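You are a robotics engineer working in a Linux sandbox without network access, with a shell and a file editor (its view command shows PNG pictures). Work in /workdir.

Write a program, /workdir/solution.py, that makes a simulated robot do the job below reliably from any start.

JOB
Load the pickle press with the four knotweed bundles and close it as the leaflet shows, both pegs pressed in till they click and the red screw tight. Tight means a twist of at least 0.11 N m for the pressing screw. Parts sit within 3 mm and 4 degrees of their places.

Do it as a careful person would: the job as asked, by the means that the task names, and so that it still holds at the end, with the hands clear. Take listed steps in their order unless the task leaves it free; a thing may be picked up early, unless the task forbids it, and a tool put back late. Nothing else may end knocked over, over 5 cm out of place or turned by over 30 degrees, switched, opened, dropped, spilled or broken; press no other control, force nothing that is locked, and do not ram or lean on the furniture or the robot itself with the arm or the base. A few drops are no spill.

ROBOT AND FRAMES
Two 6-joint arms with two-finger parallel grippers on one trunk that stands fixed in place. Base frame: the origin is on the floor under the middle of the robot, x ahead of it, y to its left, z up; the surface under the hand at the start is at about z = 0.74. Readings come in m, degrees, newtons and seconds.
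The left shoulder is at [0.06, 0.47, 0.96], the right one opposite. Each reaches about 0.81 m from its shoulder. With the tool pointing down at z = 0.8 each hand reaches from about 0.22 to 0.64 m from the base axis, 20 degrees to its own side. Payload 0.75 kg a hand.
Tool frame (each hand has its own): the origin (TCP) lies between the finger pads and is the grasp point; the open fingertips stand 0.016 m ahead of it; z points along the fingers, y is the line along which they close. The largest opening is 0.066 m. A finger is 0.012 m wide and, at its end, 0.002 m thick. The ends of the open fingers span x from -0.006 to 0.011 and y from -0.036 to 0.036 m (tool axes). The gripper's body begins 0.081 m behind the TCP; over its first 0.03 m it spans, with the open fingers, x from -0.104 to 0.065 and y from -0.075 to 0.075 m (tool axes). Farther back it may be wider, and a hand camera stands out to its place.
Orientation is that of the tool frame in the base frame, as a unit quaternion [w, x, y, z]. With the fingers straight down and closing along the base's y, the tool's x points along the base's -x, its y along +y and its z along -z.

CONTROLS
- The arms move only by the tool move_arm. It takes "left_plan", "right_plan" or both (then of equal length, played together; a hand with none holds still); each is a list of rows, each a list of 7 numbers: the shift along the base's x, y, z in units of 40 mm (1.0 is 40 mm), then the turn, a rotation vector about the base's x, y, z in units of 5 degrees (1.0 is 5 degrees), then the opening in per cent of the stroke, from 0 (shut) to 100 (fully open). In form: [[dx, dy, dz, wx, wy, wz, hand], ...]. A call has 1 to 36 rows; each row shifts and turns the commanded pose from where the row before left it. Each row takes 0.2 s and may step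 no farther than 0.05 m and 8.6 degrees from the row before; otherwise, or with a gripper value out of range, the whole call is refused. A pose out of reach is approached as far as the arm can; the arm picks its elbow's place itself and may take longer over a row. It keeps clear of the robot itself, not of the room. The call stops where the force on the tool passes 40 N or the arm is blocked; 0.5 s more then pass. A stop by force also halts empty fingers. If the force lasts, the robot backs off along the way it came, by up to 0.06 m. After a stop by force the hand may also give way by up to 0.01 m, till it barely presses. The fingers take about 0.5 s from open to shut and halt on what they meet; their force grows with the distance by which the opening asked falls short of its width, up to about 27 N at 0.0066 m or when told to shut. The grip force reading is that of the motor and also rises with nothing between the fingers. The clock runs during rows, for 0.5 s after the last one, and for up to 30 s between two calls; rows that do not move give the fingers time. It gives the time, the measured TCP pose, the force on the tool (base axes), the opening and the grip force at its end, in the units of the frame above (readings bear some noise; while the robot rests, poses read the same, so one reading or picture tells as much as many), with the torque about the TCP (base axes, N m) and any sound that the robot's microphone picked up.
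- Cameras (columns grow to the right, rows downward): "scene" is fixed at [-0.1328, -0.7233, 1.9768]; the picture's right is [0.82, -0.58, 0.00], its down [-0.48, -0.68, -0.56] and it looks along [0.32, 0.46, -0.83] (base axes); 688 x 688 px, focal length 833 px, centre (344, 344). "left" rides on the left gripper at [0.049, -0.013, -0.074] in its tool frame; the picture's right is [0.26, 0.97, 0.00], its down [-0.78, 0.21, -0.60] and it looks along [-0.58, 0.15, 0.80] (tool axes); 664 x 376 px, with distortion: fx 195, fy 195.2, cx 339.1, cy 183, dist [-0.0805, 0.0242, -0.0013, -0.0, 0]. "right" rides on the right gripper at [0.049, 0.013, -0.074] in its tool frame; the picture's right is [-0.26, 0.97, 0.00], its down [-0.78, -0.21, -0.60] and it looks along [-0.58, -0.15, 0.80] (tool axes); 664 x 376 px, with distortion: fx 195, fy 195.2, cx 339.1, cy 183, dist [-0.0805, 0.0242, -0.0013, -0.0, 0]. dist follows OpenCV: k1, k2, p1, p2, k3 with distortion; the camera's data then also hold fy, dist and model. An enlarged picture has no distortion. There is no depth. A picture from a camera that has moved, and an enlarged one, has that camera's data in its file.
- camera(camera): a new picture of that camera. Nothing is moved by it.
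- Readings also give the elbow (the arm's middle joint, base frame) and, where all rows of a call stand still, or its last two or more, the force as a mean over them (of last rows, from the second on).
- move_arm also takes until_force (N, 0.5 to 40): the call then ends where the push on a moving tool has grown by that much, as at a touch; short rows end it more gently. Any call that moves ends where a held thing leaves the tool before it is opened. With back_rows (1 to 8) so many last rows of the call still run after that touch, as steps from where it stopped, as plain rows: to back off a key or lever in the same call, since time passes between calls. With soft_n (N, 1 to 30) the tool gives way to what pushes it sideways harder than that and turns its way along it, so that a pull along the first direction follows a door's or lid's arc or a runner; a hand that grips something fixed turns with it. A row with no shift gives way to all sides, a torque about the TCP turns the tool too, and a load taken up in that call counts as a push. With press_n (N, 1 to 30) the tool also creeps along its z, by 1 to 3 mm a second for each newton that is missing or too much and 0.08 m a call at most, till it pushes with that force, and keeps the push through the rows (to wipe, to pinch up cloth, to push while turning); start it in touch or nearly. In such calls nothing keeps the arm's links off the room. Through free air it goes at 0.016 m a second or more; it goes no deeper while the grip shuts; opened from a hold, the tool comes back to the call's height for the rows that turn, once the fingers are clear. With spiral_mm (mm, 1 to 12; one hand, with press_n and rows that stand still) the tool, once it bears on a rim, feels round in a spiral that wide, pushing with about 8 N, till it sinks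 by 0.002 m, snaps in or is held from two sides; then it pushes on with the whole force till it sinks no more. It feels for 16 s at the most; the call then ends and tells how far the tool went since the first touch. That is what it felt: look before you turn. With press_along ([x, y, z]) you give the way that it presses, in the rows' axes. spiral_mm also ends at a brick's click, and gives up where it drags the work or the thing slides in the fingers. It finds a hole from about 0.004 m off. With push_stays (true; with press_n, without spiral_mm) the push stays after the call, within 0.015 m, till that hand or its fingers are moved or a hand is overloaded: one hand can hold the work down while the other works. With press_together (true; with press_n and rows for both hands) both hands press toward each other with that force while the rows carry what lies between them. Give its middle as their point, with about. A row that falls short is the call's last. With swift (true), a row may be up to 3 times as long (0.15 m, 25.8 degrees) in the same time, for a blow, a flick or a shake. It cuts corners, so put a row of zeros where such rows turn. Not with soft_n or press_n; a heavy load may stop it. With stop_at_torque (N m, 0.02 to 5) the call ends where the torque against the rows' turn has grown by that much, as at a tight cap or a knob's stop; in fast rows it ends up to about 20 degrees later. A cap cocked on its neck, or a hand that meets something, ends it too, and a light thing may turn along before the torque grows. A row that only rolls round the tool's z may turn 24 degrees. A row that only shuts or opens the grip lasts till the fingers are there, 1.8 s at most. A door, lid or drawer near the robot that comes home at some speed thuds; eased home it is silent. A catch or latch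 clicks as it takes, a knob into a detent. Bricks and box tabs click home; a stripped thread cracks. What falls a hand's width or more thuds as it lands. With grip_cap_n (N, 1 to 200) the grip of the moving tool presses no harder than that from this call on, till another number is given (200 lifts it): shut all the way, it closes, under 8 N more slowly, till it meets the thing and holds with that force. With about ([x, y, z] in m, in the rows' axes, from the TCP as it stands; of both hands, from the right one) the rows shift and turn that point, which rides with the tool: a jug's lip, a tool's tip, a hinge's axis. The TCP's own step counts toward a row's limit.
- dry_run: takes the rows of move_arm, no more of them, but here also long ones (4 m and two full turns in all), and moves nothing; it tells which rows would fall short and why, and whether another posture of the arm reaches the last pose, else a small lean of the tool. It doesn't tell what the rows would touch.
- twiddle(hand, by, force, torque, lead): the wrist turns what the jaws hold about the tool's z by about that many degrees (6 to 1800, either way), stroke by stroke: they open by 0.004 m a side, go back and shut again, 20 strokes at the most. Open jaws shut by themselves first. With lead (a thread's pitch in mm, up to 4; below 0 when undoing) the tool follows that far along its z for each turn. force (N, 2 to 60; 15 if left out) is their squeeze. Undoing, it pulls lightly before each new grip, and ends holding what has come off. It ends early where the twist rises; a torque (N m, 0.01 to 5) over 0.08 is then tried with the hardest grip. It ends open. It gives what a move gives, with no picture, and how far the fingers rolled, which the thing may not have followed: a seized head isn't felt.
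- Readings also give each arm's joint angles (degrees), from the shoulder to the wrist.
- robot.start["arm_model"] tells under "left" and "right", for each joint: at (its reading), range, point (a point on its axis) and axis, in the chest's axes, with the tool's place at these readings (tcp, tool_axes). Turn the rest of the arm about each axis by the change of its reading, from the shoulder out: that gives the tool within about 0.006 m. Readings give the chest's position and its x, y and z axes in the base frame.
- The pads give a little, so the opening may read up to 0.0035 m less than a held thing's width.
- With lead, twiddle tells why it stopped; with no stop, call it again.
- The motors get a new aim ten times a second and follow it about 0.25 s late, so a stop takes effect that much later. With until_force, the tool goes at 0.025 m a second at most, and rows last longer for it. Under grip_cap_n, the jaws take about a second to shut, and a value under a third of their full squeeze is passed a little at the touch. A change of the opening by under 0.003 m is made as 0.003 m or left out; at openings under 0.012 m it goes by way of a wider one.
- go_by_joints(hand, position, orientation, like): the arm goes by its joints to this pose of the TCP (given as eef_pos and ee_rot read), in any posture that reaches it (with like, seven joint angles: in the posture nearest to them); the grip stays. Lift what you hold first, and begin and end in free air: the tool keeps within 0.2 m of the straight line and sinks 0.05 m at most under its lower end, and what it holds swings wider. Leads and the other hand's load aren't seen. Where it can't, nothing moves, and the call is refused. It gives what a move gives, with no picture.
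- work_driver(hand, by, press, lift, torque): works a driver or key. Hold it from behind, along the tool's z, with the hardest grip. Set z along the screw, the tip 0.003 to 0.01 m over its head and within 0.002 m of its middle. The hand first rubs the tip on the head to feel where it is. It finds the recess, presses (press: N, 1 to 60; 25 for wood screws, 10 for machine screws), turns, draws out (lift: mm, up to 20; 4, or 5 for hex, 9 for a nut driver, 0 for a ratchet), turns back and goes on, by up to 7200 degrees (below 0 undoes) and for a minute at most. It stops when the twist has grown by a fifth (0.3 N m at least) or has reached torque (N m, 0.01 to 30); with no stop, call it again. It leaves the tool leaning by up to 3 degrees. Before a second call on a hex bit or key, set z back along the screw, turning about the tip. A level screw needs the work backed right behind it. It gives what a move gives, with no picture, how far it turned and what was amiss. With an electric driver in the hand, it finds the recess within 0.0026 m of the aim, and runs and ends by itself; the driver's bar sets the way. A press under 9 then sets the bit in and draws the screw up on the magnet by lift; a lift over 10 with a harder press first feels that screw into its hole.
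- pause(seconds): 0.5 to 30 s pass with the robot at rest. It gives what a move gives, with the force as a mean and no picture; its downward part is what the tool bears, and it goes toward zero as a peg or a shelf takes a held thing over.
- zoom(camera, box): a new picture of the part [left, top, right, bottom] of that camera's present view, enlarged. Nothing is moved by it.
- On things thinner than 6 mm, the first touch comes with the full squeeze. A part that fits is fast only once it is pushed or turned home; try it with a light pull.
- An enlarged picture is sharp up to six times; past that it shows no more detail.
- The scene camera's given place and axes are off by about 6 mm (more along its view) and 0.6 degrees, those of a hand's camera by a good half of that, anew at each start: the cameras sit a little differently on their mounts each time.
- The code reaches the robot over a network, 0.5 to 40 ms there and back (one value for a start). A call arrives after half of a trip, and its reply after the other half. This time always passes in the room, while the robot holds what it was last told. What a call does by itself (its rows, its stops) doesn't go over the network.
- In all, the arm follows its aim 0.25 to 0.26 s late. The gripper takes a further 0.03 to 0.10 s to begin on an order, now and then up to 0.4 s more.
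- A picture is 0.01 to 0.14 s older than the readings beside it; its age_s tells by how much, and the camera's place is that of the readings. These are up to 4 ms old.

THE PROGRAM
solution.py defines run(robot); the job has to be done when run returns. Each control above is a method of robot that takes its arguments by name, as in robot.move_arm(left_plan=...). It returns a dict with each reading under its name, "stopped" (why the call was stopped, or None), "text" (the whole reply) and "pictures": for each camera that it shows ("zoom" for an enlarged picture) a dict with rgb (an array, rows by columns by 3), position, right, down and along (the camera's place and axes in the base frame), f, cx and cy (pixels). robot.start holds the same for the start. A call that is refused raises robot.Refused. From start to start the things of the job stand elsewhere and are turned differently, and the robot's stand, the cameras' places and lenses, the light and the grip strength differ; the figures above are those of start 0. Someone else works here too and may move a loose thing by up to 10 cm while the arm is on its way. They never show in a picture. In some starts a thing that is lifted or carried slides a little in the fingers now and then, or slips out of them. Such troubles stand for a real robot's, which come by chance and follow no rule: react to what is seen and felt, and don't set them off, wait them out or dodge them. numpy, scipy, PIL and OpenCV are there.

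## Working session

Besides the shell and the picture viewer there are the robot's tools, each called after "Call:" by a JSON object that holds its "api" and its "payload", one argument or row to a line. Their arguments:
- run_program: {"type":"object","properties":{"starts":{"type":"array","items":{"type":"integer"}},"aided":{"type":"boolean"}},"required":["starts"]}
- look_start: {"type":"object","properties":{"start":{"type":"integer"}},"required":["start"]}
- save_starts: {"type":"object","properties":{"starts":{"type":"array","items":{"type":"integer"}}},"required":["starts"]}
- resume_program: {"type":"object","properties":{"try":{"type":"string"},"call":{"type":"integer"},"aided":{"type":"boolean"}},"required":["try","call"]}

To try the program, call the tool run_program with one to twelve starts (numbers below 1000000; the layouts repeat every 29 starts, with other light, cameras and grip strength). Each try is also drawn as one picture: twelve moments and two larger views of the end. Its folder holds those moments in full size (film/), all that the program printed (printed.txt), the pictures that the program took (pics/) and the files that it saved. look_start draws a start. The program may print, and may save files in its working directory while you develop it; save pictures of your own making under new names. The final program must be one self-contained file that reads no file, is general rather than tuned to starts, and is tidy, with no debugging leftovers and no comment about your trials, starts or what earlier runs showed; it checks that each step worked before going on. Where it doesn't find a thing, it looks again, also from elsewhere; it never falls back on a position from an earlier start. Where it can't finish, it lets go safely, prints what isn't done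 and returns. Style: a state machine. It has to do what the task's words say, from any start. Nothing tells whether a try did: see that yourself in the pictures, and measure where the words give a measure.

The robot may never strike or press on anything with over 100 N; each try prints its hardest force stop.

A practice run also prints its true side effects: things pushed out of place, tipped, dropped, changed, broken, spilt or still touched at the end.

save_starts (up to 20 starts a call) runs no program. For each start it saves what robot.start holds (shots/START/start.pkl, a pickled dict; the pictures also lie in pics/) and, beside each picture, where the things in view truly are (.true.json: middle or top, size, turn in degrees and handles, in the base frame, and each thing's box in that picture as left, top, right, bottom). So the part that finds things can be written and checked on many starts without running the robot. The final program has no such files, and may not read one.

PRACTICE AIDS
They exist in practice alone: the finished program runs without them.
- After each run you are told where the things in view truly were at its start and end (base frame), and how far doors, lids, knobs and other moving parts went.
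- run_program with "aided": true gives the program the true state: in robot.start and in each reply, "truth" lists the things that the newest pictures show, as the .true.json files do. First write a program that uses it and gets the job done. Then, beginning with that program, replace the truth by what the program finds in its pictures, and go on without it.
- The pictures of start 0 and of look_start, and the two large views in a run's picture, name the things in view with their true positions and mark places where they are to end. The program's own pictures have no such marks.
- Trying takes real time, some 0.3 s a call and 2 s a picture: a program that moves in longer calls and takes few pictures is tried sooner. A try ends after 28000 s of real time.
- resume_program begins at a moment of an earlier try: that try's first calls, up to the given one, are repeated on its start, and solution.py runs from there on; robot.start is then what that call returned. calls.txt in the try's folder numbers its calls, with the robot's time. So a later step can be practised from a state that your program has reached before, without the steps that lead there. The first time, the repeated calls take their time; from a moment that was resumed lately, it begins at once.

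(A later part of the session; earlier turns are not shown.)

```bash
cd /workdir; cat src/c_vision.py src/d_arm.py
```

```text
# ---------------------------------------------------------------- pictures

def camera_pose(picture):
    axes = np.column_stack([picture["right"], picture["down"], picture["along"]])
    left, _, right = np.linalg.svd(axes)
    return pose(left @ right, picture["position"])


def cross2(a, b):
    return a[..., 0] * b[..., 1] - a[..., 1] * b[..., 0]


class View:
    """A picture without distortion, and the pose of its camera."""

    NEAR = 0.008

    def __init__(self, rgb, focal, centre, camera):
        self.rgb, self.focal, self.centre, self.camera = rgb, focal, np.asarray(centre, float), camera
        self.size = np.array(rgb.shape[1::-1])
        self.log = np.log(cv2.GaussianBlur(rgb.astype(np.float32), (0, 0), 0.8) + 12)
        self.hidden = np.zeros(rgb.shape[:2], np.uint8)
        self.blockers = []

    @classmethod
    def of(cls, picture, camera):
        return cls(picture["rgb"], picture["f"], (picture["cx"] - 0.5, picture["cy"] - 0.5), camera)

    def coarser(self, focal):
        """This view scaled down so that its focal length is at most the given one."""
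        if focal >= self.focal:
            return self
        scale = focal / self.focal
        rgb = cv2.resize(self.rgb, None, fx=scale, fy=scale, interpolation=cv2.INTER_AREA)
        return View(rgb, focal, (self.centre + 0.5) * scale - 0.5, self.camera)

    def pixels(self, seen):
        """Pixels of points given in the camera's frame."""
        return seen[..., :2] / np.maximum(seen[..., 2:], 1e-4) * self.focal + self.centre

    def project(self, points):
        return self.pixels(apply(inverse(self.camera), points))

    def inside(self, pixels, border=0):
        return ((pixels >= border) & (pixels <= self.size - 1 - border)).all(-1)

    def hull(self, seen):
        """Corners of the outline of a convex piece, in the camera's frame."""
        front, behind = seen[seen[:, 2] >= self.NEAR], seen[seen[:, 2] < self.NEAR]
        if len(front) == 0:
            return None
        if len(behind):
            share = (front[:, None, 2:] - self.NEAR) / (front[:, None, 2:] - behind[None, :, 2:])
            seen = np.vstack([front, (front[:, None] + share * (behind[None] - front[:, None])).reshape(-1, 3)])
        return seen[cv2.convexHull(self.pixels(seen).astype(np.float32), returnPoints=False)[:, 0]]

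    def cover(self, solids, at):
        """The mask of what these pieces cover."""
        mask = np.zeros_like(self.hidden)
        for piece in solids:
            corners = self.hull(apply(inverse(self.camera) @ at, piece))
            if corners is not None:
                fixed = np.round(np.clip(self.pixels(corners), -1e5, 1e5) * 8).astype(np.int32)
                cv2.fillConvexPoly(mask, fixed, 1, shift=3)
        return mask

    def hide(self, solids, at):
        self.hidden |= cv2.dilate(self.cover(solids, at), np.ones((5, 5), np.uint8))

    def blocked(self, points):
        """Which points lie behind one of the blockers, given as (pose, boxes)."""
        hit = np.zeros(len(points), bool)
        for at, boxes in self.blockers:
            eye = apply(inverse(at), self.camera[:3, 3])
            rays = (apply(inverse(at), points) - eye)[:, None, None] + 1e-9
            shares = (boxes - eye) / rays
            enter, leave = shares.min(2).max(2), shares.max(2).min(2)
            hit |= ((enter < leave) & (leave > 0) & (enter < 1 - 2 * MM / norm(rays[:, 0]))).any(1)
        return hit

    def _walk(self, corners, spacing, stride):
        """Points along a hull, no closer than spacing (pixels) and stride (m), with their outward normals."""
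        ends = np.roll(corners, -1, 0)
        steps = self.pixels(ends) - self.pixels(corners)
        counts = np.minimum(norm(steps) / spacing, norm(ends - corners) / stride) + 1e-9
        starts = np.r_[0, np.cumsum(counts)]
        at = np.arange(0.5, starts[-1])
        i = np.searchsorted(starts, at, "right") - 1
        share = (at - starts[i]) / counts[i]
        return corners[i] + share[:, None] * (ends[i] - corners[i]), unit(steps[i, ::-1] * [1, -1])

    def outline(self, shape, at, spacing=4.0, whole=False):
        """Visible points of a thing's outline (camera frame), their normals, and which are on holes."""
        relative = inverse(self.camera) @ at
        hulls = [h for h in (self.hull(apply(relative, piece)) for piece in shape.solids) if h is not None]
        stride = 0.7 * spacing * norm(relative[:3, 3]) / self.focal
        parts = [np.zeros((0, 6))]
        for corners in hulls:
            seen, normals = self._walk(corners, spacing, stride)
            outside = self.pixels(seen) + 1.5 * normals
            keep = np.ones(len(seen), bool)
            for other in hulls:
                if other is not corners:
                    polygon = self.pixels(other)
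                    keep &= (cross2(np.roll(polygon, -1, 0) - polygon, outside[:, None] - polygon) < 0).any(1)
            parts.append(np.column_stack([seen, normals, np.zeros(len(seen))])[keep])
        for hole in shape.holes:
            seen = apply(relative, hole)
            if relative[:3, 2] @ unit(seen.mean(0)) < -0.3 and seen[:, 2].min() > self.NEAR:
                seen, normals = self._walk(self.hull(seen), spacing / 2, stride / 2)
                parts.append(np.column_stack([seen, -normals, np.ones(len(seen))]))
        rows = np.vstack(parts)
        if not whole and len(rows):
            rows = rows[self.inside(self.pixels(rows[:, :3]), 4)]
            x, y = np.round(self.pixels(rows[:, :3])).astype(int).T
            rows = rows[self.hidden[y, x] == 0]
            rows = rows[~self.blocked(apply(self.camera, rows[:, :3]))]
        return rows[:, :3], rows[:, 3:5], rows[:, 5] > 0

    def edges(self, tones, seen, normals, on_hole, reach):
        """Offset along each normal of the likeliest step down in one of the tones, and that step's strength."""
        steps = np.arange(-int(reach) - 3, int(reach) + 4, dtype=np.float32)
        line = self.pixels(seen)[:, None] + steps[None, :, None] * normals[:, None]
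        sideways = np.column_stack([-normals[:, 1], normals[:, 0]])[:, None]
        profile = 0
        for side in (-1, 1, 0):
            grid = (line + side * sideways).astype(np.float32)
            profile = profile + cv2.remap(self.log, grid, None, cv2.INTER_LINEAR, borderMode=cv2.BORDER_REPLICATE) / 3
        change = profile[:, :-2] - profile[:, 2:]
        fall = np.where(on_hole[:, None], change @ WHITE, (change @ np.transpose(tones)).max(-1))
        before, here, after, steps = fall[:, :-2], fall[:, 1:-1], fall[:, 2:], steps[2:-2]
        peak = (here >= before) & (here > after)
        peak &= cv2.remap(self.hidden, grid, None, cv2.INTER_NEAREST)[:, 2:-2] == 0
        merit = peak * np.sqrt(np.clip(here, 0, 0.3)) * np.exp(-0.5 * (steps / (0.8 * reach + 1)) ** 2)
        best = (np.arange(len(seen)), merit.argmax(1))
        bend = np.minimum(before - 2 * here + after, -1e-9)[best]
        offsets = steps[best[1]] + np.clip(0.5 * (before - after)[best] / bend, -0.5, 0.5)
        return offsets, np.where(merit[best] > 0, here[best], 0)

    def gradients(self, seen, normals, pivot):
        """How far each outline point moves along its normal for a twist of the thing about pivot."""
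        depth = seen[:, 2:]
        push = self.focal / depth * np.column_stack([normals, -(normals * seen[:, :2]).sum(1) / depth[:, 0]])
        push = push @ self.camera[:3, :3].T
        return np.column_stack([push, np.cross(apply(self.camera, seen) - pivot, push)])

    def colour(self, shape, at):
        """Log colours of the pixels that a thing covers."""
        mask = cv2.erode(self.cover(shape.solids, at), np.ones((3, 3), np.uint8))
        return self.log[(mask > 0) & (self.hidden == 0)]


class Fit:
    """A thing's outline laid on the edges in a view, starting from a guess near its expected pose.

    twist: from the expected pose to the one found; covariance: of that twist
    match: share of the visible outline that lies on edges; shown: share of the outline that is visible
    """

    REACHES = (12, 8, 5, 3, 2, 2)
    FAINT = 0.03
    INDEPENDENT_POINTS = 40

    def __init__(self, view, shape, expected, prior, guess=None):
        self.view, self.twist = view, np.zeros(6) if guess is None else twist_to(expected, guess)
        self.covariance, self.match, self.shown, self.surprise = prior, 0.0, 0.0, 0.0
        self.pose = nudged(expected, self.twist)
        stiffness = np.linalg.inv(prior)
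        for reach in self.REACHES:
            seen, normals, on_hole = view.outline(shape, self.pose)
            if len(seen) < 8:
                return
            slopes = view.gradients(seen, normals, self.pose[:3, 3])
            offsets, strengths = view.edges(shape.tones, seen, normals, on_hole, reach)
            trust = np.clip(strengths / 0.12, 0, 1) * (strengths > self.FAINT)
            trust *= min(0.5, self.INDEPENDENT_POINTS / len(offsets))
            step = np.zeros(6)
            for scale in reach / np.array([1, 2, 3, 4, 4]):
                weights = trust / (1 + ((offsets - slopes @ step) / max(scale, 1.0)) ** 2) ** 2
                information = slopes.T @ (slopes * weights[:, None]) + stiffness
                step = np.linalg.solve(information, slopes.T @ (weights * offsets) - stiffness @ self.twist)
            self.pose = nudged(self.pose, step)
            self.twist = twist_to(expected, self.pose)
        self.covariance = np.linalg.inv(information)
        self.match = np.mean((strengths > self.FAINT) & (abs(offsets - slopes @ step) < 1.5))
        self.shown = len(offsets) / max(len(view.outline(shape, self.pose, whole=True)[0]), 1)
        self.surprise = np.sqrt(self.twist @ stiffness @ self.twist)

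    @classmethod
    def best(cls, view, shape, expected, prior, guesses=(None,)):
        fits = [cls(view, guise, expected, prior, guess) for guise in shape.guises for guess in guesses]
        return max(fits, key=lambda fit: fit.match - 0.01 * fit.surprise)


class Sweep:
    """Scores a shape's outline against a view's edges at every place of a lattice on a plane."""

    DIRECTIONS = 24
    UNSEEN = 0.2

    def __init__(self, view, shape, step, distance):
        self.view, self.shape, self.step = view, shape, step
        self.scale = min(1.0, 1.5 * distance / (step * view.focal))
        size = np.maximum(np.round(view.size * self.scale).astype(int), 8)
        self.scale = size / view.size
        tone = cv2.resize(view.log, size, interpolation=cv2.INTER_AREA) @ np.float32(shape.tones[0])
        tone = cv2.GaussianBlur(tone, (0, 0), 0.8)
        dx, dy = cv2.Sobel(tone, -1, 1, 0) / 4, cv2.Sobel(tone, -1, 0, 1) / 4
        strength = np.hypot(dx, dy) + 0.04
        hidden = cv2.resize(view.hidden * 255, size, interpolation=cv2.INTER_AREA) > 0
        self.answers = []
        for angle in np.arange(self.DIRECTIONS) * 2 * np.pi / self.DIRECTIONS:
            answer = (np.maximum(-(dx * np.cos(angle) + dy * np.sin(angle)) / strength, 0) ** 3).astype(np.float32)
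            answer[hidden] = self.UNSEEN
            self.answers.append(answer)

    def scores(self, at, axes, cells, points):
        """Mean answer for the pose shifted by -cells..cells steps along each of two axes."""
        view, size = self.view, 2 * cells + 1
        extent = np.ptp(view.project(apply(at, self.shape.points)), axis=0).sum()
        seen, normals, on_hole = view.outline(self.shape, at, np.clip(extent / points, 1, 50), whole=True)
        seen, normals = seen[~on_hole], normals[~on_hole]
        total = np.zeros((size, size), np.float32)
        if len(seen) == 0:
            return total
        pick = np.linspace(0, len(seen) - 1, min(points, len(seen))).astype(int)
        centre = (view.centre + 0.5) * self.scale - 0.5
        lens = np.array([[view.focal * self.scale[0], 0, centre[0]],
                         [0, view.focal * self.scale[1], centre[1]], [0, 0, 1]])
        strides = lens @ view.camera[:3, :3].T @ np.transpose(axes) * self.step
        corners = seen[pick] @ lens.T - cells * strides.sum(1)
        kinds = np.round(np.arctan2(normals[pick, 1], normals[pick, 0]) / (2 * np.pi) * self.DIRECTIONS).astype(int)
        for corner, kind in zip(corners, kinds % self.DIRECTIONS):
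            total += cv2.warpPerspective(self.answers[kind], np.column_stack([strides, corner]), (size, size),
                                         flags=cv2.INTER_LINEAR | cv2.WARP_INVERSE_MAP, borderValue=self.UNSEEN)
        return total / len(pick)

    def peaks(self, poses, axes, span, count=1, points=48):
        """The best (score, pose) at separate places within span of any of the poses."""
        cells = int(np.ceil(span / self.step))
        scores = np.array([self.scores(at, axes, cells, points) for at in poses])
        best, found = scores.max(0), []
        for _ in range(count):
            row, column = np.unravel_index(best.argmax(), best.shape)
            offset = (np.array([column, row]) - cells) * self.step @ np.array(axes)
            found.append((best[row, column], moved(poses[scores[:, row, column].argmax()], offset)))
            cv2.circle(best, (int(column), int(row)), int(np.ceil(0.015 / self.step)), 0, -1)
        return found


# ---------------------------------------------------------------- arms

class Setback(Exception):
    """A step did not go as planned."""


class Arm:
    """One arm. Postures are (waist, upper arm's rise, elbow bend, forearm roll, wrist pitch, wrist roll) in degrees.

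    All poses here are in terms of the arm's readings. Its joints stick, so each is aimed past its
    goal by the band of its friction, on the side towards which it moves.
    """

    UPPER_ARM, FOREARM, HAND = 0.3059, 0.300, 0.1997
    OPEN = 0.066
    LOWEST = np.array([-170, 14, 22, -165, 14, -170])
    HIGHEST = np.array([170, 170, 158, 165, 120, 170])
    BANDS = np.array([0.15, 0.65, 0.35, 0.15, 0.2, 0.2])
    LEAST_TRAVEL = np.array([0.35, 0.5, 0.5, 0.5, 0.5, 0.5])

    def __init__(self, robot, side):
        self.robot, self.side = robot, side
        self.shoulder = np.add(robot.start["chest position"], robot.start["arm_model"][side]["point"][1])
        self.trim = np.zeros(6)
        self.note(robot.start)
        self.opening, self.trouble = self.width, None
        self._restart()

    def postures(self, poses):
        """Postures for tool poses; not a number where a pose is out of reach."""
        across, along = poses[..., :3, 0], poses[..., :3, 2]
        wrist = poses[..., :3, 3] - self.HAND * along - self.shoulder
        reach, upper, fore = norm(wrist), self.UPPER_ARM, self.FOREARM
        with np.errstate(invalid="ignore"):
            rise = np.arcsin(wrist[..., 2] / reach)
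            up = rise + np.arccos((reach ** 2 + upper ** 2 - fore ** 2) / (2 * reach * upper))
            down = rise - np.arccos((reach ** 2 + fore ** 2 - upper ** 2) / (2 * reach * fore))
        waist = np.arctan2(wrist[..., 1], wrist[..., 0])
        ahead, left, above = self._forearm_axes(waist, down)
        roll = np.arctan2((along * left).sum(-1), -(along * above).sum(-1))
        pitch = np.arccos(np.clip((along * ahead).sum(-1), -1, 1))
        hinge = np.cos(roll)[..., None] * left + np.sin(roll)[..., None] * above
        twist = np.arctan2((across * hinge).sum(-1), -(across * np.cross(along, hinge)).sum(-1))
        return np.degrees(np.stack([waist, up, up - down, roll, pitch, twist], -1))

    @staticmethod
    def _forearm_axes(waist, rise):
        ahead = np.stack([np.cos(rise) * np.cos(waist), np.cos(rise) * np.sin(waist), np.sin(rise)], -1)
        left = np.stack([-np.sin(waist), np.cos(waist), 0 * waist], -1)
        return ahead, left, np.cross(ahead, left)

    def joints(self, postures):
        """Places of the elbow and the wrist."""
        waist, up, bend = np.moveaxis(np.radians(postures)[..., :3], -1, 0)
        elbow = self.shoulder + self.UPPER_ARM * self._forearm_axes(waist, up)[0]
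        return elbow, elbow + self.FOREARM * self._forearm_axes(waist, up - bend)[0]

    def poses(self, postures):
        waist, up, bend, roll, pitch, twist = np.moveaxis(np.radians(postures), -1, 0)
        ahead, left, above = self._forearm_axes(waist, up - bend)
        roll, pitch, twist = roll[..., None], pitch[..., None], twist[..., None]
        hinge = np.cos(roll) * left + np.sin(roll) * above
        along = np.cos(pitch) * ahead + np.sin(pitch) * np.cross(hinge, ahead)
        across = np.sin(twist) * hinge - np.cos(twist) * np.cross(along, hinge)
        out = np.zeros(np.shape(waist) + (4, 4))
        out[..., :3, :] = np.stack([across, np.cross(along, across), along,
                                    self.joints(postures)[1] + self.HAND * along], -1)
        out[..., 3, 3] = 1
        return out

    def slack(self, postures):
        """Degrees left to the nearest joint limit; negative where a posture is not to be had."""
        return np.nan_to_num(np.minimum(postures - self.LOWEST, self.HIGHEST - postures).min(-1), nan=-99)

    def note(self, reply):
        w, x, y, z = reply[self.side + "_ee_rot"]
        self.tool = pose(Rotation.from_quat([x, y, z, w]).as_matrix(), reply[self.side + "_eef_pos"])
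        self.posture = self.postures(self.tool)
        self.width = reply[self.side + "_width"]
        self.force = np.array(reply[self.side + "_ft_force"])
        self.moment = np.array(reply[self.side + "_moment"])
        self.reply = reply

    def _restart(self):
        self.commanded, self.aim, self.goal = self.tool, self.posture, self.posture
        self.sides = np.zeros(6)

    def resync(self):
        """Make the present pose the one asked for, after the robot has changed that by itself."""
        self._restart()
        turned_by = np.roll(Rotation.from_matrix(self.tool[:3, :3]).as_quat(), 1)
        with suppress(self.robot.Refused):
            self.note(self.robot.go_by_joints(hand=self.side, position=self.tool[:3, 3].tolist(),
                                              orientation=turned_by.tolist(),
                                              like=self.reply[self.side + "_joint angles"]))

    def _row(self, target):
        """The row from the commanded pose to target, in the steps to which the robot rounds."""
        step = twist_to(self.commanded, target)
        metres, degrees = np.round(step[:3], 4), np.round(np.degrees(step[3:]), 1)
        self.commanded = nudged(self.commanded, np.r_[metres, np.radians(degrees)])
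        return [*(metres / 0.04).tolist(), *(degrees / 5).tolist(),
                float(np.clip(100 * self.opening / self.OPEN, 0, 100))]

    def _play(self, rows, **guards):
        for first in range(0, len(rows), 36):
            self.note(self.robot.move_arm(**{self.side + "_plan": rows[first:first + 36]}, **guards))
            self.trouble = self.reply["stopped"] or ("out of reach" if "out of reach" in self.reply["text"] else None)
            if self.trouble or "press_n" in guards:
                self.resync()
            if self.trouble:
                return False
        return True

    def follow(self, path, pace=0.03, **guards):
        """Go through postures, at most pace metres a row. Tells whether it got through unstopped."""
        aims = [self.aim]
        for posture in path:
            self.sides = np.where(abs(posture - self.goal) > 0.03, np.sign(posture - self.goal), self.sides)
            self.goal = np.array(posture)
            aim = self.goal + self.trim + self.sides * self.BANDS
            between = self.poses(np.linspace(aims[-1], aim, 9))
            distance, angle = 8 * np.max([gap(a, b) for a, b in zip(between, between[1:])], axis=0)
            count = int(max(distance / pace, angle / 6, abs(aim - aims[-1]).max() / 8)) + 1
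            aims += list(np.linspace(aims[-1], aim, count + 1)[1:])
        self.aim = aims[-1]
        return self._play([self._row(target) for target in self.poses(np.array(aims[1:]))], **guards)

    def straight(self, start, target, step=0.015):
        """Postures along a straight line, slowing down towards its end."""
        distance, angle = gap(start, target)
        count = int(max(distance / step, angle / 4)) + 1
        shares = np.r_[np.arange(1, count), count - np.array([0.5, 0.2, 0.05, 0, 0])] / count
        path = self.postures(np.array([blend(start, target, share) for share in shares]))
        if self.slack(path).min() < -5:
            raise Setback(f"the {self.side} arm cannot follow the way")
        return list(path)

    def line(self, target, **guards):
        return self.follow(self.straight(self.poses(self.goal), target), **guards)

    def stroke(self, start, target, **guards):
        """Go to start and from there straight to target, with every joint freed from where it stuck."""
        way = self.postures(start) - self.postures(target)
        wind_up = np.where(way < -0.05, -1, 1) * np.maximum(self.LEAST_TRAVEL - abs(way), 0)
        lead_in = self.straight(self.poses(self.goal), start)[:-5] + [self.postures(start) + wind_up] * 2
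        return self.follow(lead_in + self.straight(start, target), **guards)

    def settle(self, start, target, within=0.7 * MM, tries=5):
        """Repeat a stroke through free air, trimming its aim till the readings agree with the target."""
        for attempt in range(tries):
            if not self.stroke(start, target):
                raise Setback(f"the {self.side} arm was held back: {self.trouble}")
            if norm(self.lag() * [1, 1, 0.5]) < within and gap(self.tool, target)[1] < 1:
                break
            self.trim += (self.goal - self.posture) * (0.6 if attempt else 1.0)

    def lag(self):
        """How far the tool is held back from the pose last asked for."""
        return self.poses(self.goal)[:3, 3] - self.tool[:3, 3]

    def grip(self, opening):
        self.opening = min(opening, self.OPEN)
        self._play([self._row(self.commanded)] * 2)
        return self.width
```

```bash
cd /workdir; cat src/e_map.py src/f_eyes.py
```

```text
# ---------------------------------------------------------------- cameras and the map of the table

class Thing:
    """Something on the table. Its pose is relative to its carrier (a hand or another thing) if it has one."""

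    def __init__(self, name, shape):
        self.name, self.shape = name, shape
        self.carrier, self.local = None, None

    @property
    def pose(self):
        return self.local if self.carrier is None else self.carrier.pose @ self.local

    @property
    def known(self):
        return self.local is not None and (self.carrier is None or self.carrier.known)

    @property
    def root(self):
        """The hand or loose thing with which it moves."""
        return self if self.carrier is None else getattr(self.carrier, "root", self.carrier)


class Camera:
    """A camera whose readings are off by `local`: a turn about, and a shift of, the frame that it rides on."""

    known = True

    def __init__(self, robot, name, read):
        self.robot, self.name, self.read = robot, name, read
        self.lens = robot.start["pictures"][name]
        self.size = np.array(self.lens["rgb"].shape[1::-1])
        self.rated_mount = self.mount = inverse(read) @ camera_pose(self.lens)
        self.local = np.eye(4)

    def true(self, read):
        return pose(self.local[:3, :3] @ read[:3, :3], read[:3, 3] + self.local[:3, 3])

    def as_read(self, poses):
        out = moved(poses, -self.local[:3, 3])
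        out[..., :3, :3] = self.local[:3, :3].T @ out[..., :3, :3]
        return out

    @property
    def pose(self):
        return self.true(self.read)

    def drift(self):
        """Covariance by which its error may have changed since this was last asked."""
        return np.zeros((6, 6))

    def box_around(self, points):
        """The part of the plain picture that shows these points, or None."""
        seen = apply(inverse(self.pose @ self.mount), points)
        rays = seen[:, :2] / np.maximum(seen[:, 2:], 0.01)
        square = np.minimum((rays ** 2).sum(1, keepdims=True), 3.0)
        first, second = self.lens.get("dist", (0, 0))[:2]
        pixels = rays * (1 + first * square + second * square ** 2) * self.lens["f"] + (self.lens["cx"], self.lens["cy"])
        low, high = np.clip(pixels.min(0) - 3, 0, self.size), np.clip(pixels.max(0) + 3, 0, self.size)
        if (high - low).min() < 6:
            return None
        half = np.maximum(high - low, self.size / 6) / 2
        middle = np.clip((low + high) / 2, half, self.size - half)
        return np.r_[middle - half, middle + half]

    def view(self, box=None):
        box = np.r_[0, 0, self.size] if box is None else box
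        picture = self.robot.zoom(camera=self.name, box=[int(round(side)) for side in box])["pictures"]["zoom"]
        self.read = camera_pose(picture) @ inverse(self.rated_mount)
        return View.of(picture, self.pose @ self.mount)

    def wide_view(self):
        """The whole view at twice the plain picture's sharpness, pieced together from its quarters."""
        half = self.size // 2
        quarters = [self.view(np.r_[half * (i, j), half * (i + 1, j + 1)]) for j in (0, 1) for i in (0, 1)]
        whole = self.view()
        focal, centre, size = 2 * whole.focal, 2 * whole.centre + 0.5, 2 * whole.size
        rgb = cv2.resize(whole.rgb, size, interpolation=cv2.INTER_CUBIC)
        for part in quarters:
            scale = focal / part.focal
            placing = np.column_stack([scale * np.eye(2), centre - scale * part.centre])
            cv2.warpAffine(part.rgb, placing, size, rgb, cv2.INTER_LINEAR, cv2.BORDER_TRANSPARENT)
        return View(rgb, focal, centre, whole.camera)

    def mask(self, view, held=False):
        """Hide from a view what the robot itself covers."""


class Hand(Camera):
    """An arm's gripper with its camera. Its pose is that of the tool."""

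    def __init__(self, robot, side):
        self.arm = Arm(robot, side)
        super().__init__(robot, side, self.arm.tool)
        self.load = None
        self.last_pose = self.read

    @property
    def read(self):
        return self.arm.tool

    @read.setter
    def read(self, tool):
        self.arm.tool, self.arm.posture = tool, self.arm.postures(tool)

    def drift(self):
        distance, angle = gap(self.last_pose, self.read)
        self.last_pose = self.read
        return spread(min(12 * distance + 0.03 * angle, 4.0), min(3 * distance + 0.012 * angle, 1.2))

    def mask(self, view, held=False):
        view.hide(fingers(self.arm.width, margin=0.7) + finger_roots(self.arm.width), self.pose)
        if self.load and not held:
            shape = self.load.shape
            view.hide([grown(piece, min(0.025 * shape.radius, 2 * MM)) for piece in shape.solids], self.load.pose)

    def calibrate(self):
        """Find where the camera really sits on the hand from the outline of the fingers."""
        tool, doubt, worst = np.eye(4), spread(3.5, 0.35), 1.0
        for opening in (Arm.OPEN, 0.03):
            width = self.arm.grip(opening)
            tips = Shape(-WHITE, fingers(width, (0, 30)))
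            view = self.view(self.box_around(apply(self.pose, block(20, 500 * width + 20, (-14, 24)))))
            view.camera = self.rated_mount
            heights = [shift(z=z) for z in range(-9, 10)]
            guess = Sweep(view, tips, 0.7 * MM, 0.1).peaks(heights, (X, Y), 10 * MM, points=90)[0][1]
            guess = guess if opening == Arm.OPEN else tool
            view.hide(fingers(width, (29, 64), 1.5), guess)
            fit = Fit(view, tips, tool, doubt, guess)
            tool, doubt, worst = fit.pose, fit.covariance, min(worst, fit.match)
        self.mount = inverse(tool) @ self.rated_mount
        return worst > 0.65


class Map:
    """Keeps the poses of the loose things and the cameras' errors in step with one another (a Kalman filter)."""

    def __init__(self, cameras, things):
        self.things = things
        self.slots = {item: slice(6 * i, 6 * i + 6) for i, item in enumerate([*cameras, *things])}
        self.covariance = np.zeros((6 * len(self.slots),) * 2)
        for camera in cameras:
            self.loosen(camera, spread(6, 3.5) if isinstance(camera, Hand) else spread(9, 0.7))

    def loosen(self, item, covariance):
        self.covariance[self.slots[item], self.slots[item]] += covariance

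    def _riding(self, item, point):
        """How the state moves a frame at point that is fixed to item."""
        rows = np.zeros((6, len(self.covariance)))
        rows[:, self.slots[item]] = np.eye(6)
        rows[:3, self.slots[item]][:, 3:] = np.cross(np.eye(3), point - item.pose[:3, 3]).T
        return rows

    def enter(self, thing, at, covariance, beside=None):
        """Put a thing on the map as a loose one; beside names what its pose was reckoned from."""
        slot = self.slots[thing]
        self.covariance[slot], self.covariance[:, slot] = 0, 0
        if beside is not None:
            rows = self._riding(beside, at[:3, 3])
            shared = rows @ self.covariance
            self.covariance[slot], self.covariance[:, slot] = shared, shared.T
            self.covariance[slot, slot] = shared @ rows.T
        self.loosen(thing, covariance)
        thing.carrier, thing.local = None, at

    def height_doubt(self, camera):
        """What a camera's error adds to the covariance of a guess that a thing lies flat at some height."""
        self.loosen(camera, camera.drift())
        own = self.covariance[self.slots[camera], self.slots[camera]]
        return np.diag(np.diag(own) * [0, 0, 2, 1, 1, 0])

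    def doubt(self, camera, thing):
        """Covariance of a thing's pose as seen from a camera, and the rows that give it."""
        for item in (camera, thing.root):
            if isinstance(item, Hand):
                self.loosen(item, item.drift())
        point = thing.pose[:3, 3]
        rows = self._riding(thing.root, point) - self._riding(camera, point)
        ray = point - (camera.pose @ camera.mount)[:3, 3]
        flaws = spread(0.15 + 1.0 * norm(ray), 0.3)
        flaws[:3, :3] += np.outer(ray, ray) * 0.006 ** 2
        return rows @ self.covariance @ rows.T + flaws, rows

    def absorb(self, fit, prior, rows):
        gain = self.covariance @ rows.T @ np.linalg.inv(prior)
        change = gain @ fit.twist
        self.covariance -= gain @ (prior - fit.covariance) @ gain.T
        self.covariance = (self.covariance + self.covariance.T) / 2
        for item, slot in self.slots.items():
            if item.local is not None and getattr(item, "carrier", None) is None:
                item.local = nudged(item.local, change[slot])


# ---------------------------------------------------------------- finding things

WORK_AREA = np.array([[0.16, -0.68], [0.86, 0.72]])
BOARDS = (BUNDLE_BOARD, PRESS_BOARD)


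def looks_like(view, shape, at):
    """Whether the colours within an outline are those of the shape, as against the surroundings."""
    inner = view.colour(shape, at)
    if len(inner) < 20:
        return False
    if shape in (GRID, PLATE):
        light = inner.mean(1)
        slotted = np.mean(light < np.percentile(light, 80) - 0.3) > 0.12
        return slotted == (shape is GRID)
    return True


class Eyes:
    """Takes pictures of things and keeps the map up to date."""

    def __init__(self, cameras, things):
        self.cameras, self.things = cameras, things
        self.map = Map(cameras, things)

    def support(self, points):
        """Height of the table or board under each point."""
        heights = np.full(len(points), TABLE)
        for board in self.things:
            if board.shape in BOARDS and board.known:
                over = (abs(apply(inverse(board.pose), points)[:, :2]) < board.shape.boxes[0, 1, :2]).all(1)
                heights[over] = BOARD_TOP
        return heights

    def resting(self, shape, at, level=True):
        """The pose of a thing that lies about there, and the covariance of that guess."""
        heights = np.array([TABLE])
        if shape not in (*BOARDS, LEAFLET):
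            heights = self.support(apply(at, grown(shape.points, 3 * MM)))
        at = moved(at, UP * (heights.mean() + shape.rest[2, 3] - at[2, 3]))
        lean = 6 if shape.radius < 0.06 else 2.5
        if level and np.ptp(heights) == 0:
            return at, spread((60, 60, 0.6), (0.4, 0.4, 30)) + spread(0, (0, 0, 7 * (shape is SCREW)), at)
        return at, spread((60, 60, 5), (lean, lean, 30))

    def _clear(self, camera, view, thing):
        camera.mask(view, held=thing.carrier is camera)
        view.blockers = [(other.pose, other.shape.opaque) for other in self.things
                         if other.known and other is not thing and other.shape not in BOARDS
                         and other.carrier is not camera]
        view.blockers += [(hand.pose, hand_shape(hand.arm.width).boxes) for hand in self.cameras
                          if isinstance(hand, Hand) and hand is not camera]
        return view

    def picture(self, camera, thing, poses, margin):
        """A close view that shows a thing at any of some poses and a margin (m) round it, or None."""
        points = apply(np.array(poses), block(*np.array([thing.shape.points.min(0), thing.shape.points.max(0)]).T / MM))
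        box = camera.box_around((points.reshape(-1, 1, 3) + margin * np.array([X, -X, Y, -Y])).reshape(-1, 3))
        if box is None:
            return None
        view = camera.view(box)
        distance = norm(poses[0][:3, 3] - view.camera[:3, 3])
        return self._clear(camera, view.coarser(distance / thing.shape.grain), thing)

    @staticmethod
    def seek(view, shape, poses, span, axes=(X, Y)):
        """The pose that suits a view best, among some poses shifted by up to span along two axes."""
        distance = norm(poses[0][:3, 3] - view.camera[:3, 3])
        step = max(span / 12, 2 * distance / view.focal)
        return Sweep(view, shape.guises[0], step, distance).peaks(poses, axes, span)[0][1]

    def measure(self, camera, thing, expected, prior, span, swing):
        """Fit a thing in a close picture, seeking it within span (m) and swing (degrees) on the level."""
        count = int(np.radians(swing) * thing.shape.radius / max(span / 6, 2 * MM))
        poses = [turned(expected, UP, angle) for angle in np.linspace(-swing, swing, 2 * count + 3)[1:-1]]
        view = self.picture(camera, thing, poses, span + 2 * MM)
        return view and Fit.best(view, thing.shape, expected, prior, (None, self.seek(view, thing.shape, poses, span)))

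    @staticmethod
    def convincing(fit, least=0.55):
        return fit is not None and fit.match >= least + 0.8 * max(0.25 - fit.shown, 0) and fit.shown >= 0.06 and fit.surprise < 6

    def observe(self, camera, thing):
        """Look for a loose thing where the map has it, and correct the map. Tells whether it is there."""
        for _ in range(2):
            prior, rows = self.map.doubt(camera, thing)
            span = np.clip(3 * np.sqrt(np.linalg.eigvalsh(prior[:2, :2])[-1]), 3 * MM, 0.05)
            swing = np.clip(3 * np.degrees(np.sqrt(prior[5, 5])), 1, 25)
            fit = self.measure(camera, thing, thing.pose, prior, span, swing)
            if not self.convincing(fit):
                return False
            self.map.absorb(fit, prior, rows)
            if span < 0.4 * thing.shape.radius:
                break
        return True

    def pinpoint(self, hand, thing, point):
        """Correct the map by a close look at the part of a thing round a point. Tells whether it is there."""
        box = hand.box_around(point + block(24, 24, 12))
        if box is None:
            return False
        view = hand.view(box)
        view = self._clear(hand, view.coarser(norm(point - view.camera[:3, 3]) / (0.17 * MM)), thing)
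        ray = unit(point - view.camera[:3, 3])
        self.map.loosen(thing.root, spread((1.2, 1.2, 0.2), 0, pose(align(UP, ray))))
        prior, rows = self.map.doubt(hand, thing)
        self.lastfit = fit = Fit(view, thing.shape, thing.pose, prior)
        if fit.match > 0.6:
            self.map.absorb(fit, prior, rows)
        return fit.match > 0.6

    def inspect(self, camera, thing, likely, possible):
        """Measure anew a thing that sits in another. Its likely and possible deviations are (mm, degrees)."""
        expected, frame = thing.pose, thing.carrier.pose
        fit = self.measure(camera, thing, expected, spread(*possible, frame),
                           2.5 * max(possible[0]) * MM, 2.5 * possible[1][2])
        if fit is not None:
            near = Fit.best(fit.view, thing.shape, expected, spread(*likely, frame))
            fit = near if near.match > fit.match - 0.15 else fit
        if not self.convincing(fit):
            return False
        thing.local = inverse(frame) @ fit.pose
        return True

    def inspect_load(self, hand, play):
        """See how the load lies in the fingers; play (mm, degrees) is how well that is known if it has not slid."""
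        thing, shape = hand.load, hand.load.shape
        view = self.picture(hand, thing, [thing.pose], 8 * MM + 0.2 * shape.radius)
        expected, tool = thing.pose, hand.pose
        ray = unit(expected[:3, 3] - view.camera[:3, 3])
        fit = Fit.best(view, shape, expected, spread((play, play, 0.1), play, pose(align(UP, ray))))
        if fit.match < 0.85:
            pinch = tool @ shift(2.6, 0, 10)
            yaws = range(-25, 26, 5) if shape in (PLATE, LID) else [0]
            poses = [pinch @ spin(Y, pitch) @ inverse(pinch) @ expected @ spin(UP, yaw)
                     for pitch in range(-24, 25, 6) for yaw in yaws]
            guess = self.seek(view, shape, poses, 9 * MM, tool[:3, ::2].T[:2])
            slid = Fit.best(view, shape, guess, spread((3, 0.7, 3), (1.5, 4, 1.5), tool) + spread(0, (0, 0, 3), guess))
            fit = slid if slid.match > fit.match + 0.15 else fit
        if not self.convincing(fit):
            return False
        thing.local = inverse(tool) @ fit.pose
        return True

    def best_outlook(self, hand, thing, tools, costs):
        """The tool pose from which a hand sees most of a thing, less the poses' costs."""
        focal = hand.lens["f"] / 2.1
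        view = View(np.zeros((*hand.size[::-1] // 2, 3), np.uint8), focal, hand.size / 4, hand.pose @ hand.mount)
        self._clear(hand, view, thing)
        merits = []
        for tool, cost in zip(tools, costs):
            view.camera = tool @ hand.mount
            shown, whole = (len(view.outline(thing.shape, thing.pose, 3, whole)[0]) for whole in (False, True))
            merits.append(min(shown / max(whole, 1), 0.85) - cost)
        return tools[int(np.argmax(merits))]

    def candidates(self, view, shape, area):
        """Likely poses (score, pose) of a shape lying within an area, the best first."""
        eye = view.camera[:3, 3]
        cell = np.clip(0.3 * (eye[2] - TABLE), 0.06, 0.36)
        step = max(2 * MM, shape.radius / (36 if shape is TUB else 22))
        yaws = np.arange(0, shape.period, min(np.degrees(2 * step / shape.radius), 12))
        counts = np.ceil((area[1] - area[0]) / cell).astype(int)
        half = (area[1] - area[0]) / counts / 2
        sweeps, found = {}, []
        for index in np.ndindex(*counts):
            middle = np.r_[area[0] + (2 * np.array(index) + 1) * half, TABLE + 4 * MM]
            seen = apply(inverse(view.camera), middle)
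            if seen[2] < 0.04 or not view.inside(view.pixels(seen), -cell * view.focal / seen[2] / 2):
                continue
            band = round(2 * np.log2(seen[2]))
            if band not in sweeps:
                sweeps[band] = Sweep(view, shape, step, 2 ** (band / 2))
            poses = [moved(spin(UP, yaw) @ shape.rest, middle) for yaw in yaws]
            found += sweeps[band].peaks(poses, (X, Y), half.max(), 4, 24 if shape.radius < 0.06 else 48)
        return sorted((peak for peak in found if peak[0] > 0.28), key=lambda peak: -peak[0])

    def _taken(self, shape, at):
        return any(other.known and other.shape is shape and box_distance(other.pose, shape.boxes, at[:3, 3]) < 3 * MM
                   for other in self.things)

    def confirm(self, camera, thing, at):
        """Take a close look at a candidate, and put the thing on the map if that is what it is."""
        shape = thing.shape
        expected, prior = self.resting(shape, at)
        prior = prior + self.map.height_doubt(camera)
        fit = self.measure(camera, thing, expected, prior, 8 * MM + 0.08 * shape.radius, 15 if shape.radius < 0.06 else 4)
        if fit is None:
            return False
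        options = [(fit.match + 0.1, fit, True)]
        for level, flip in [(False, 0)] + [(True, 180)] * (shape is PRESS_BOARD):
            expected, prior = self.resting(shape, turned(fit.pose, UP, flip), level)
            other = Fit.best(fit.view, shape, expected, prior + self.map.height_doubt(camera),
                             [turned(fit.pose, UP, flip)])
            options.append((other.match + 0.1 * level, other, level))
        _, best, level = max(options, key=lambda option: option[0])
        if not (self.convincing(best, 0.62) and best.shown > 0.4 and looks_like(fit.view, shape, best.pose)):
            return False
        if self._taken(shape, best.pose):
            return False
        flat = moved(spin(UP, yaw_of(best.pose)) @ shape.rest, best.pose[:3, 3])
        self.map.enter(thing, *self.resting(shape, flat, level))
        prior, rows = self.map.doubt(camera, thing)
        self.map.absorb(Fit.best(fit.view, shape, thing.pose, prior, [best.pose]), prior, rows)
        return True

    def search(self, camera, things, area=WORK_AREA):
        """Look over an area for things whose places are not known. Tells whether all were found."""
        view = camera.wide_view()
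        camera.mask(view)
        for shape in dict.fromkeys(thing.shape for thing in things):
            missing = [thing for thing in things if thing.shape is shape and not thing.known]
            view.blockers = [(other.pose, other.shape.opaque) for other in self.things
                             if other.known and other.shape is LEAFLET]
            tried = []
            for _, at in self.candidates(view, shape, area) if missing else []:
                spot = at[:3, 3]
                if self._taken(shape, at) or view.blocked(spot[None])[0] or any(norm(spot - p) < 0.015 for p in tried):
                    continue
                tried.append(spot)
                if self.confirm(camera, missing[0], at):
                    missing.pop(0)
                if not missing or len(tried) >= 8:
                    break
        return all(thing.known for thing in things)
```

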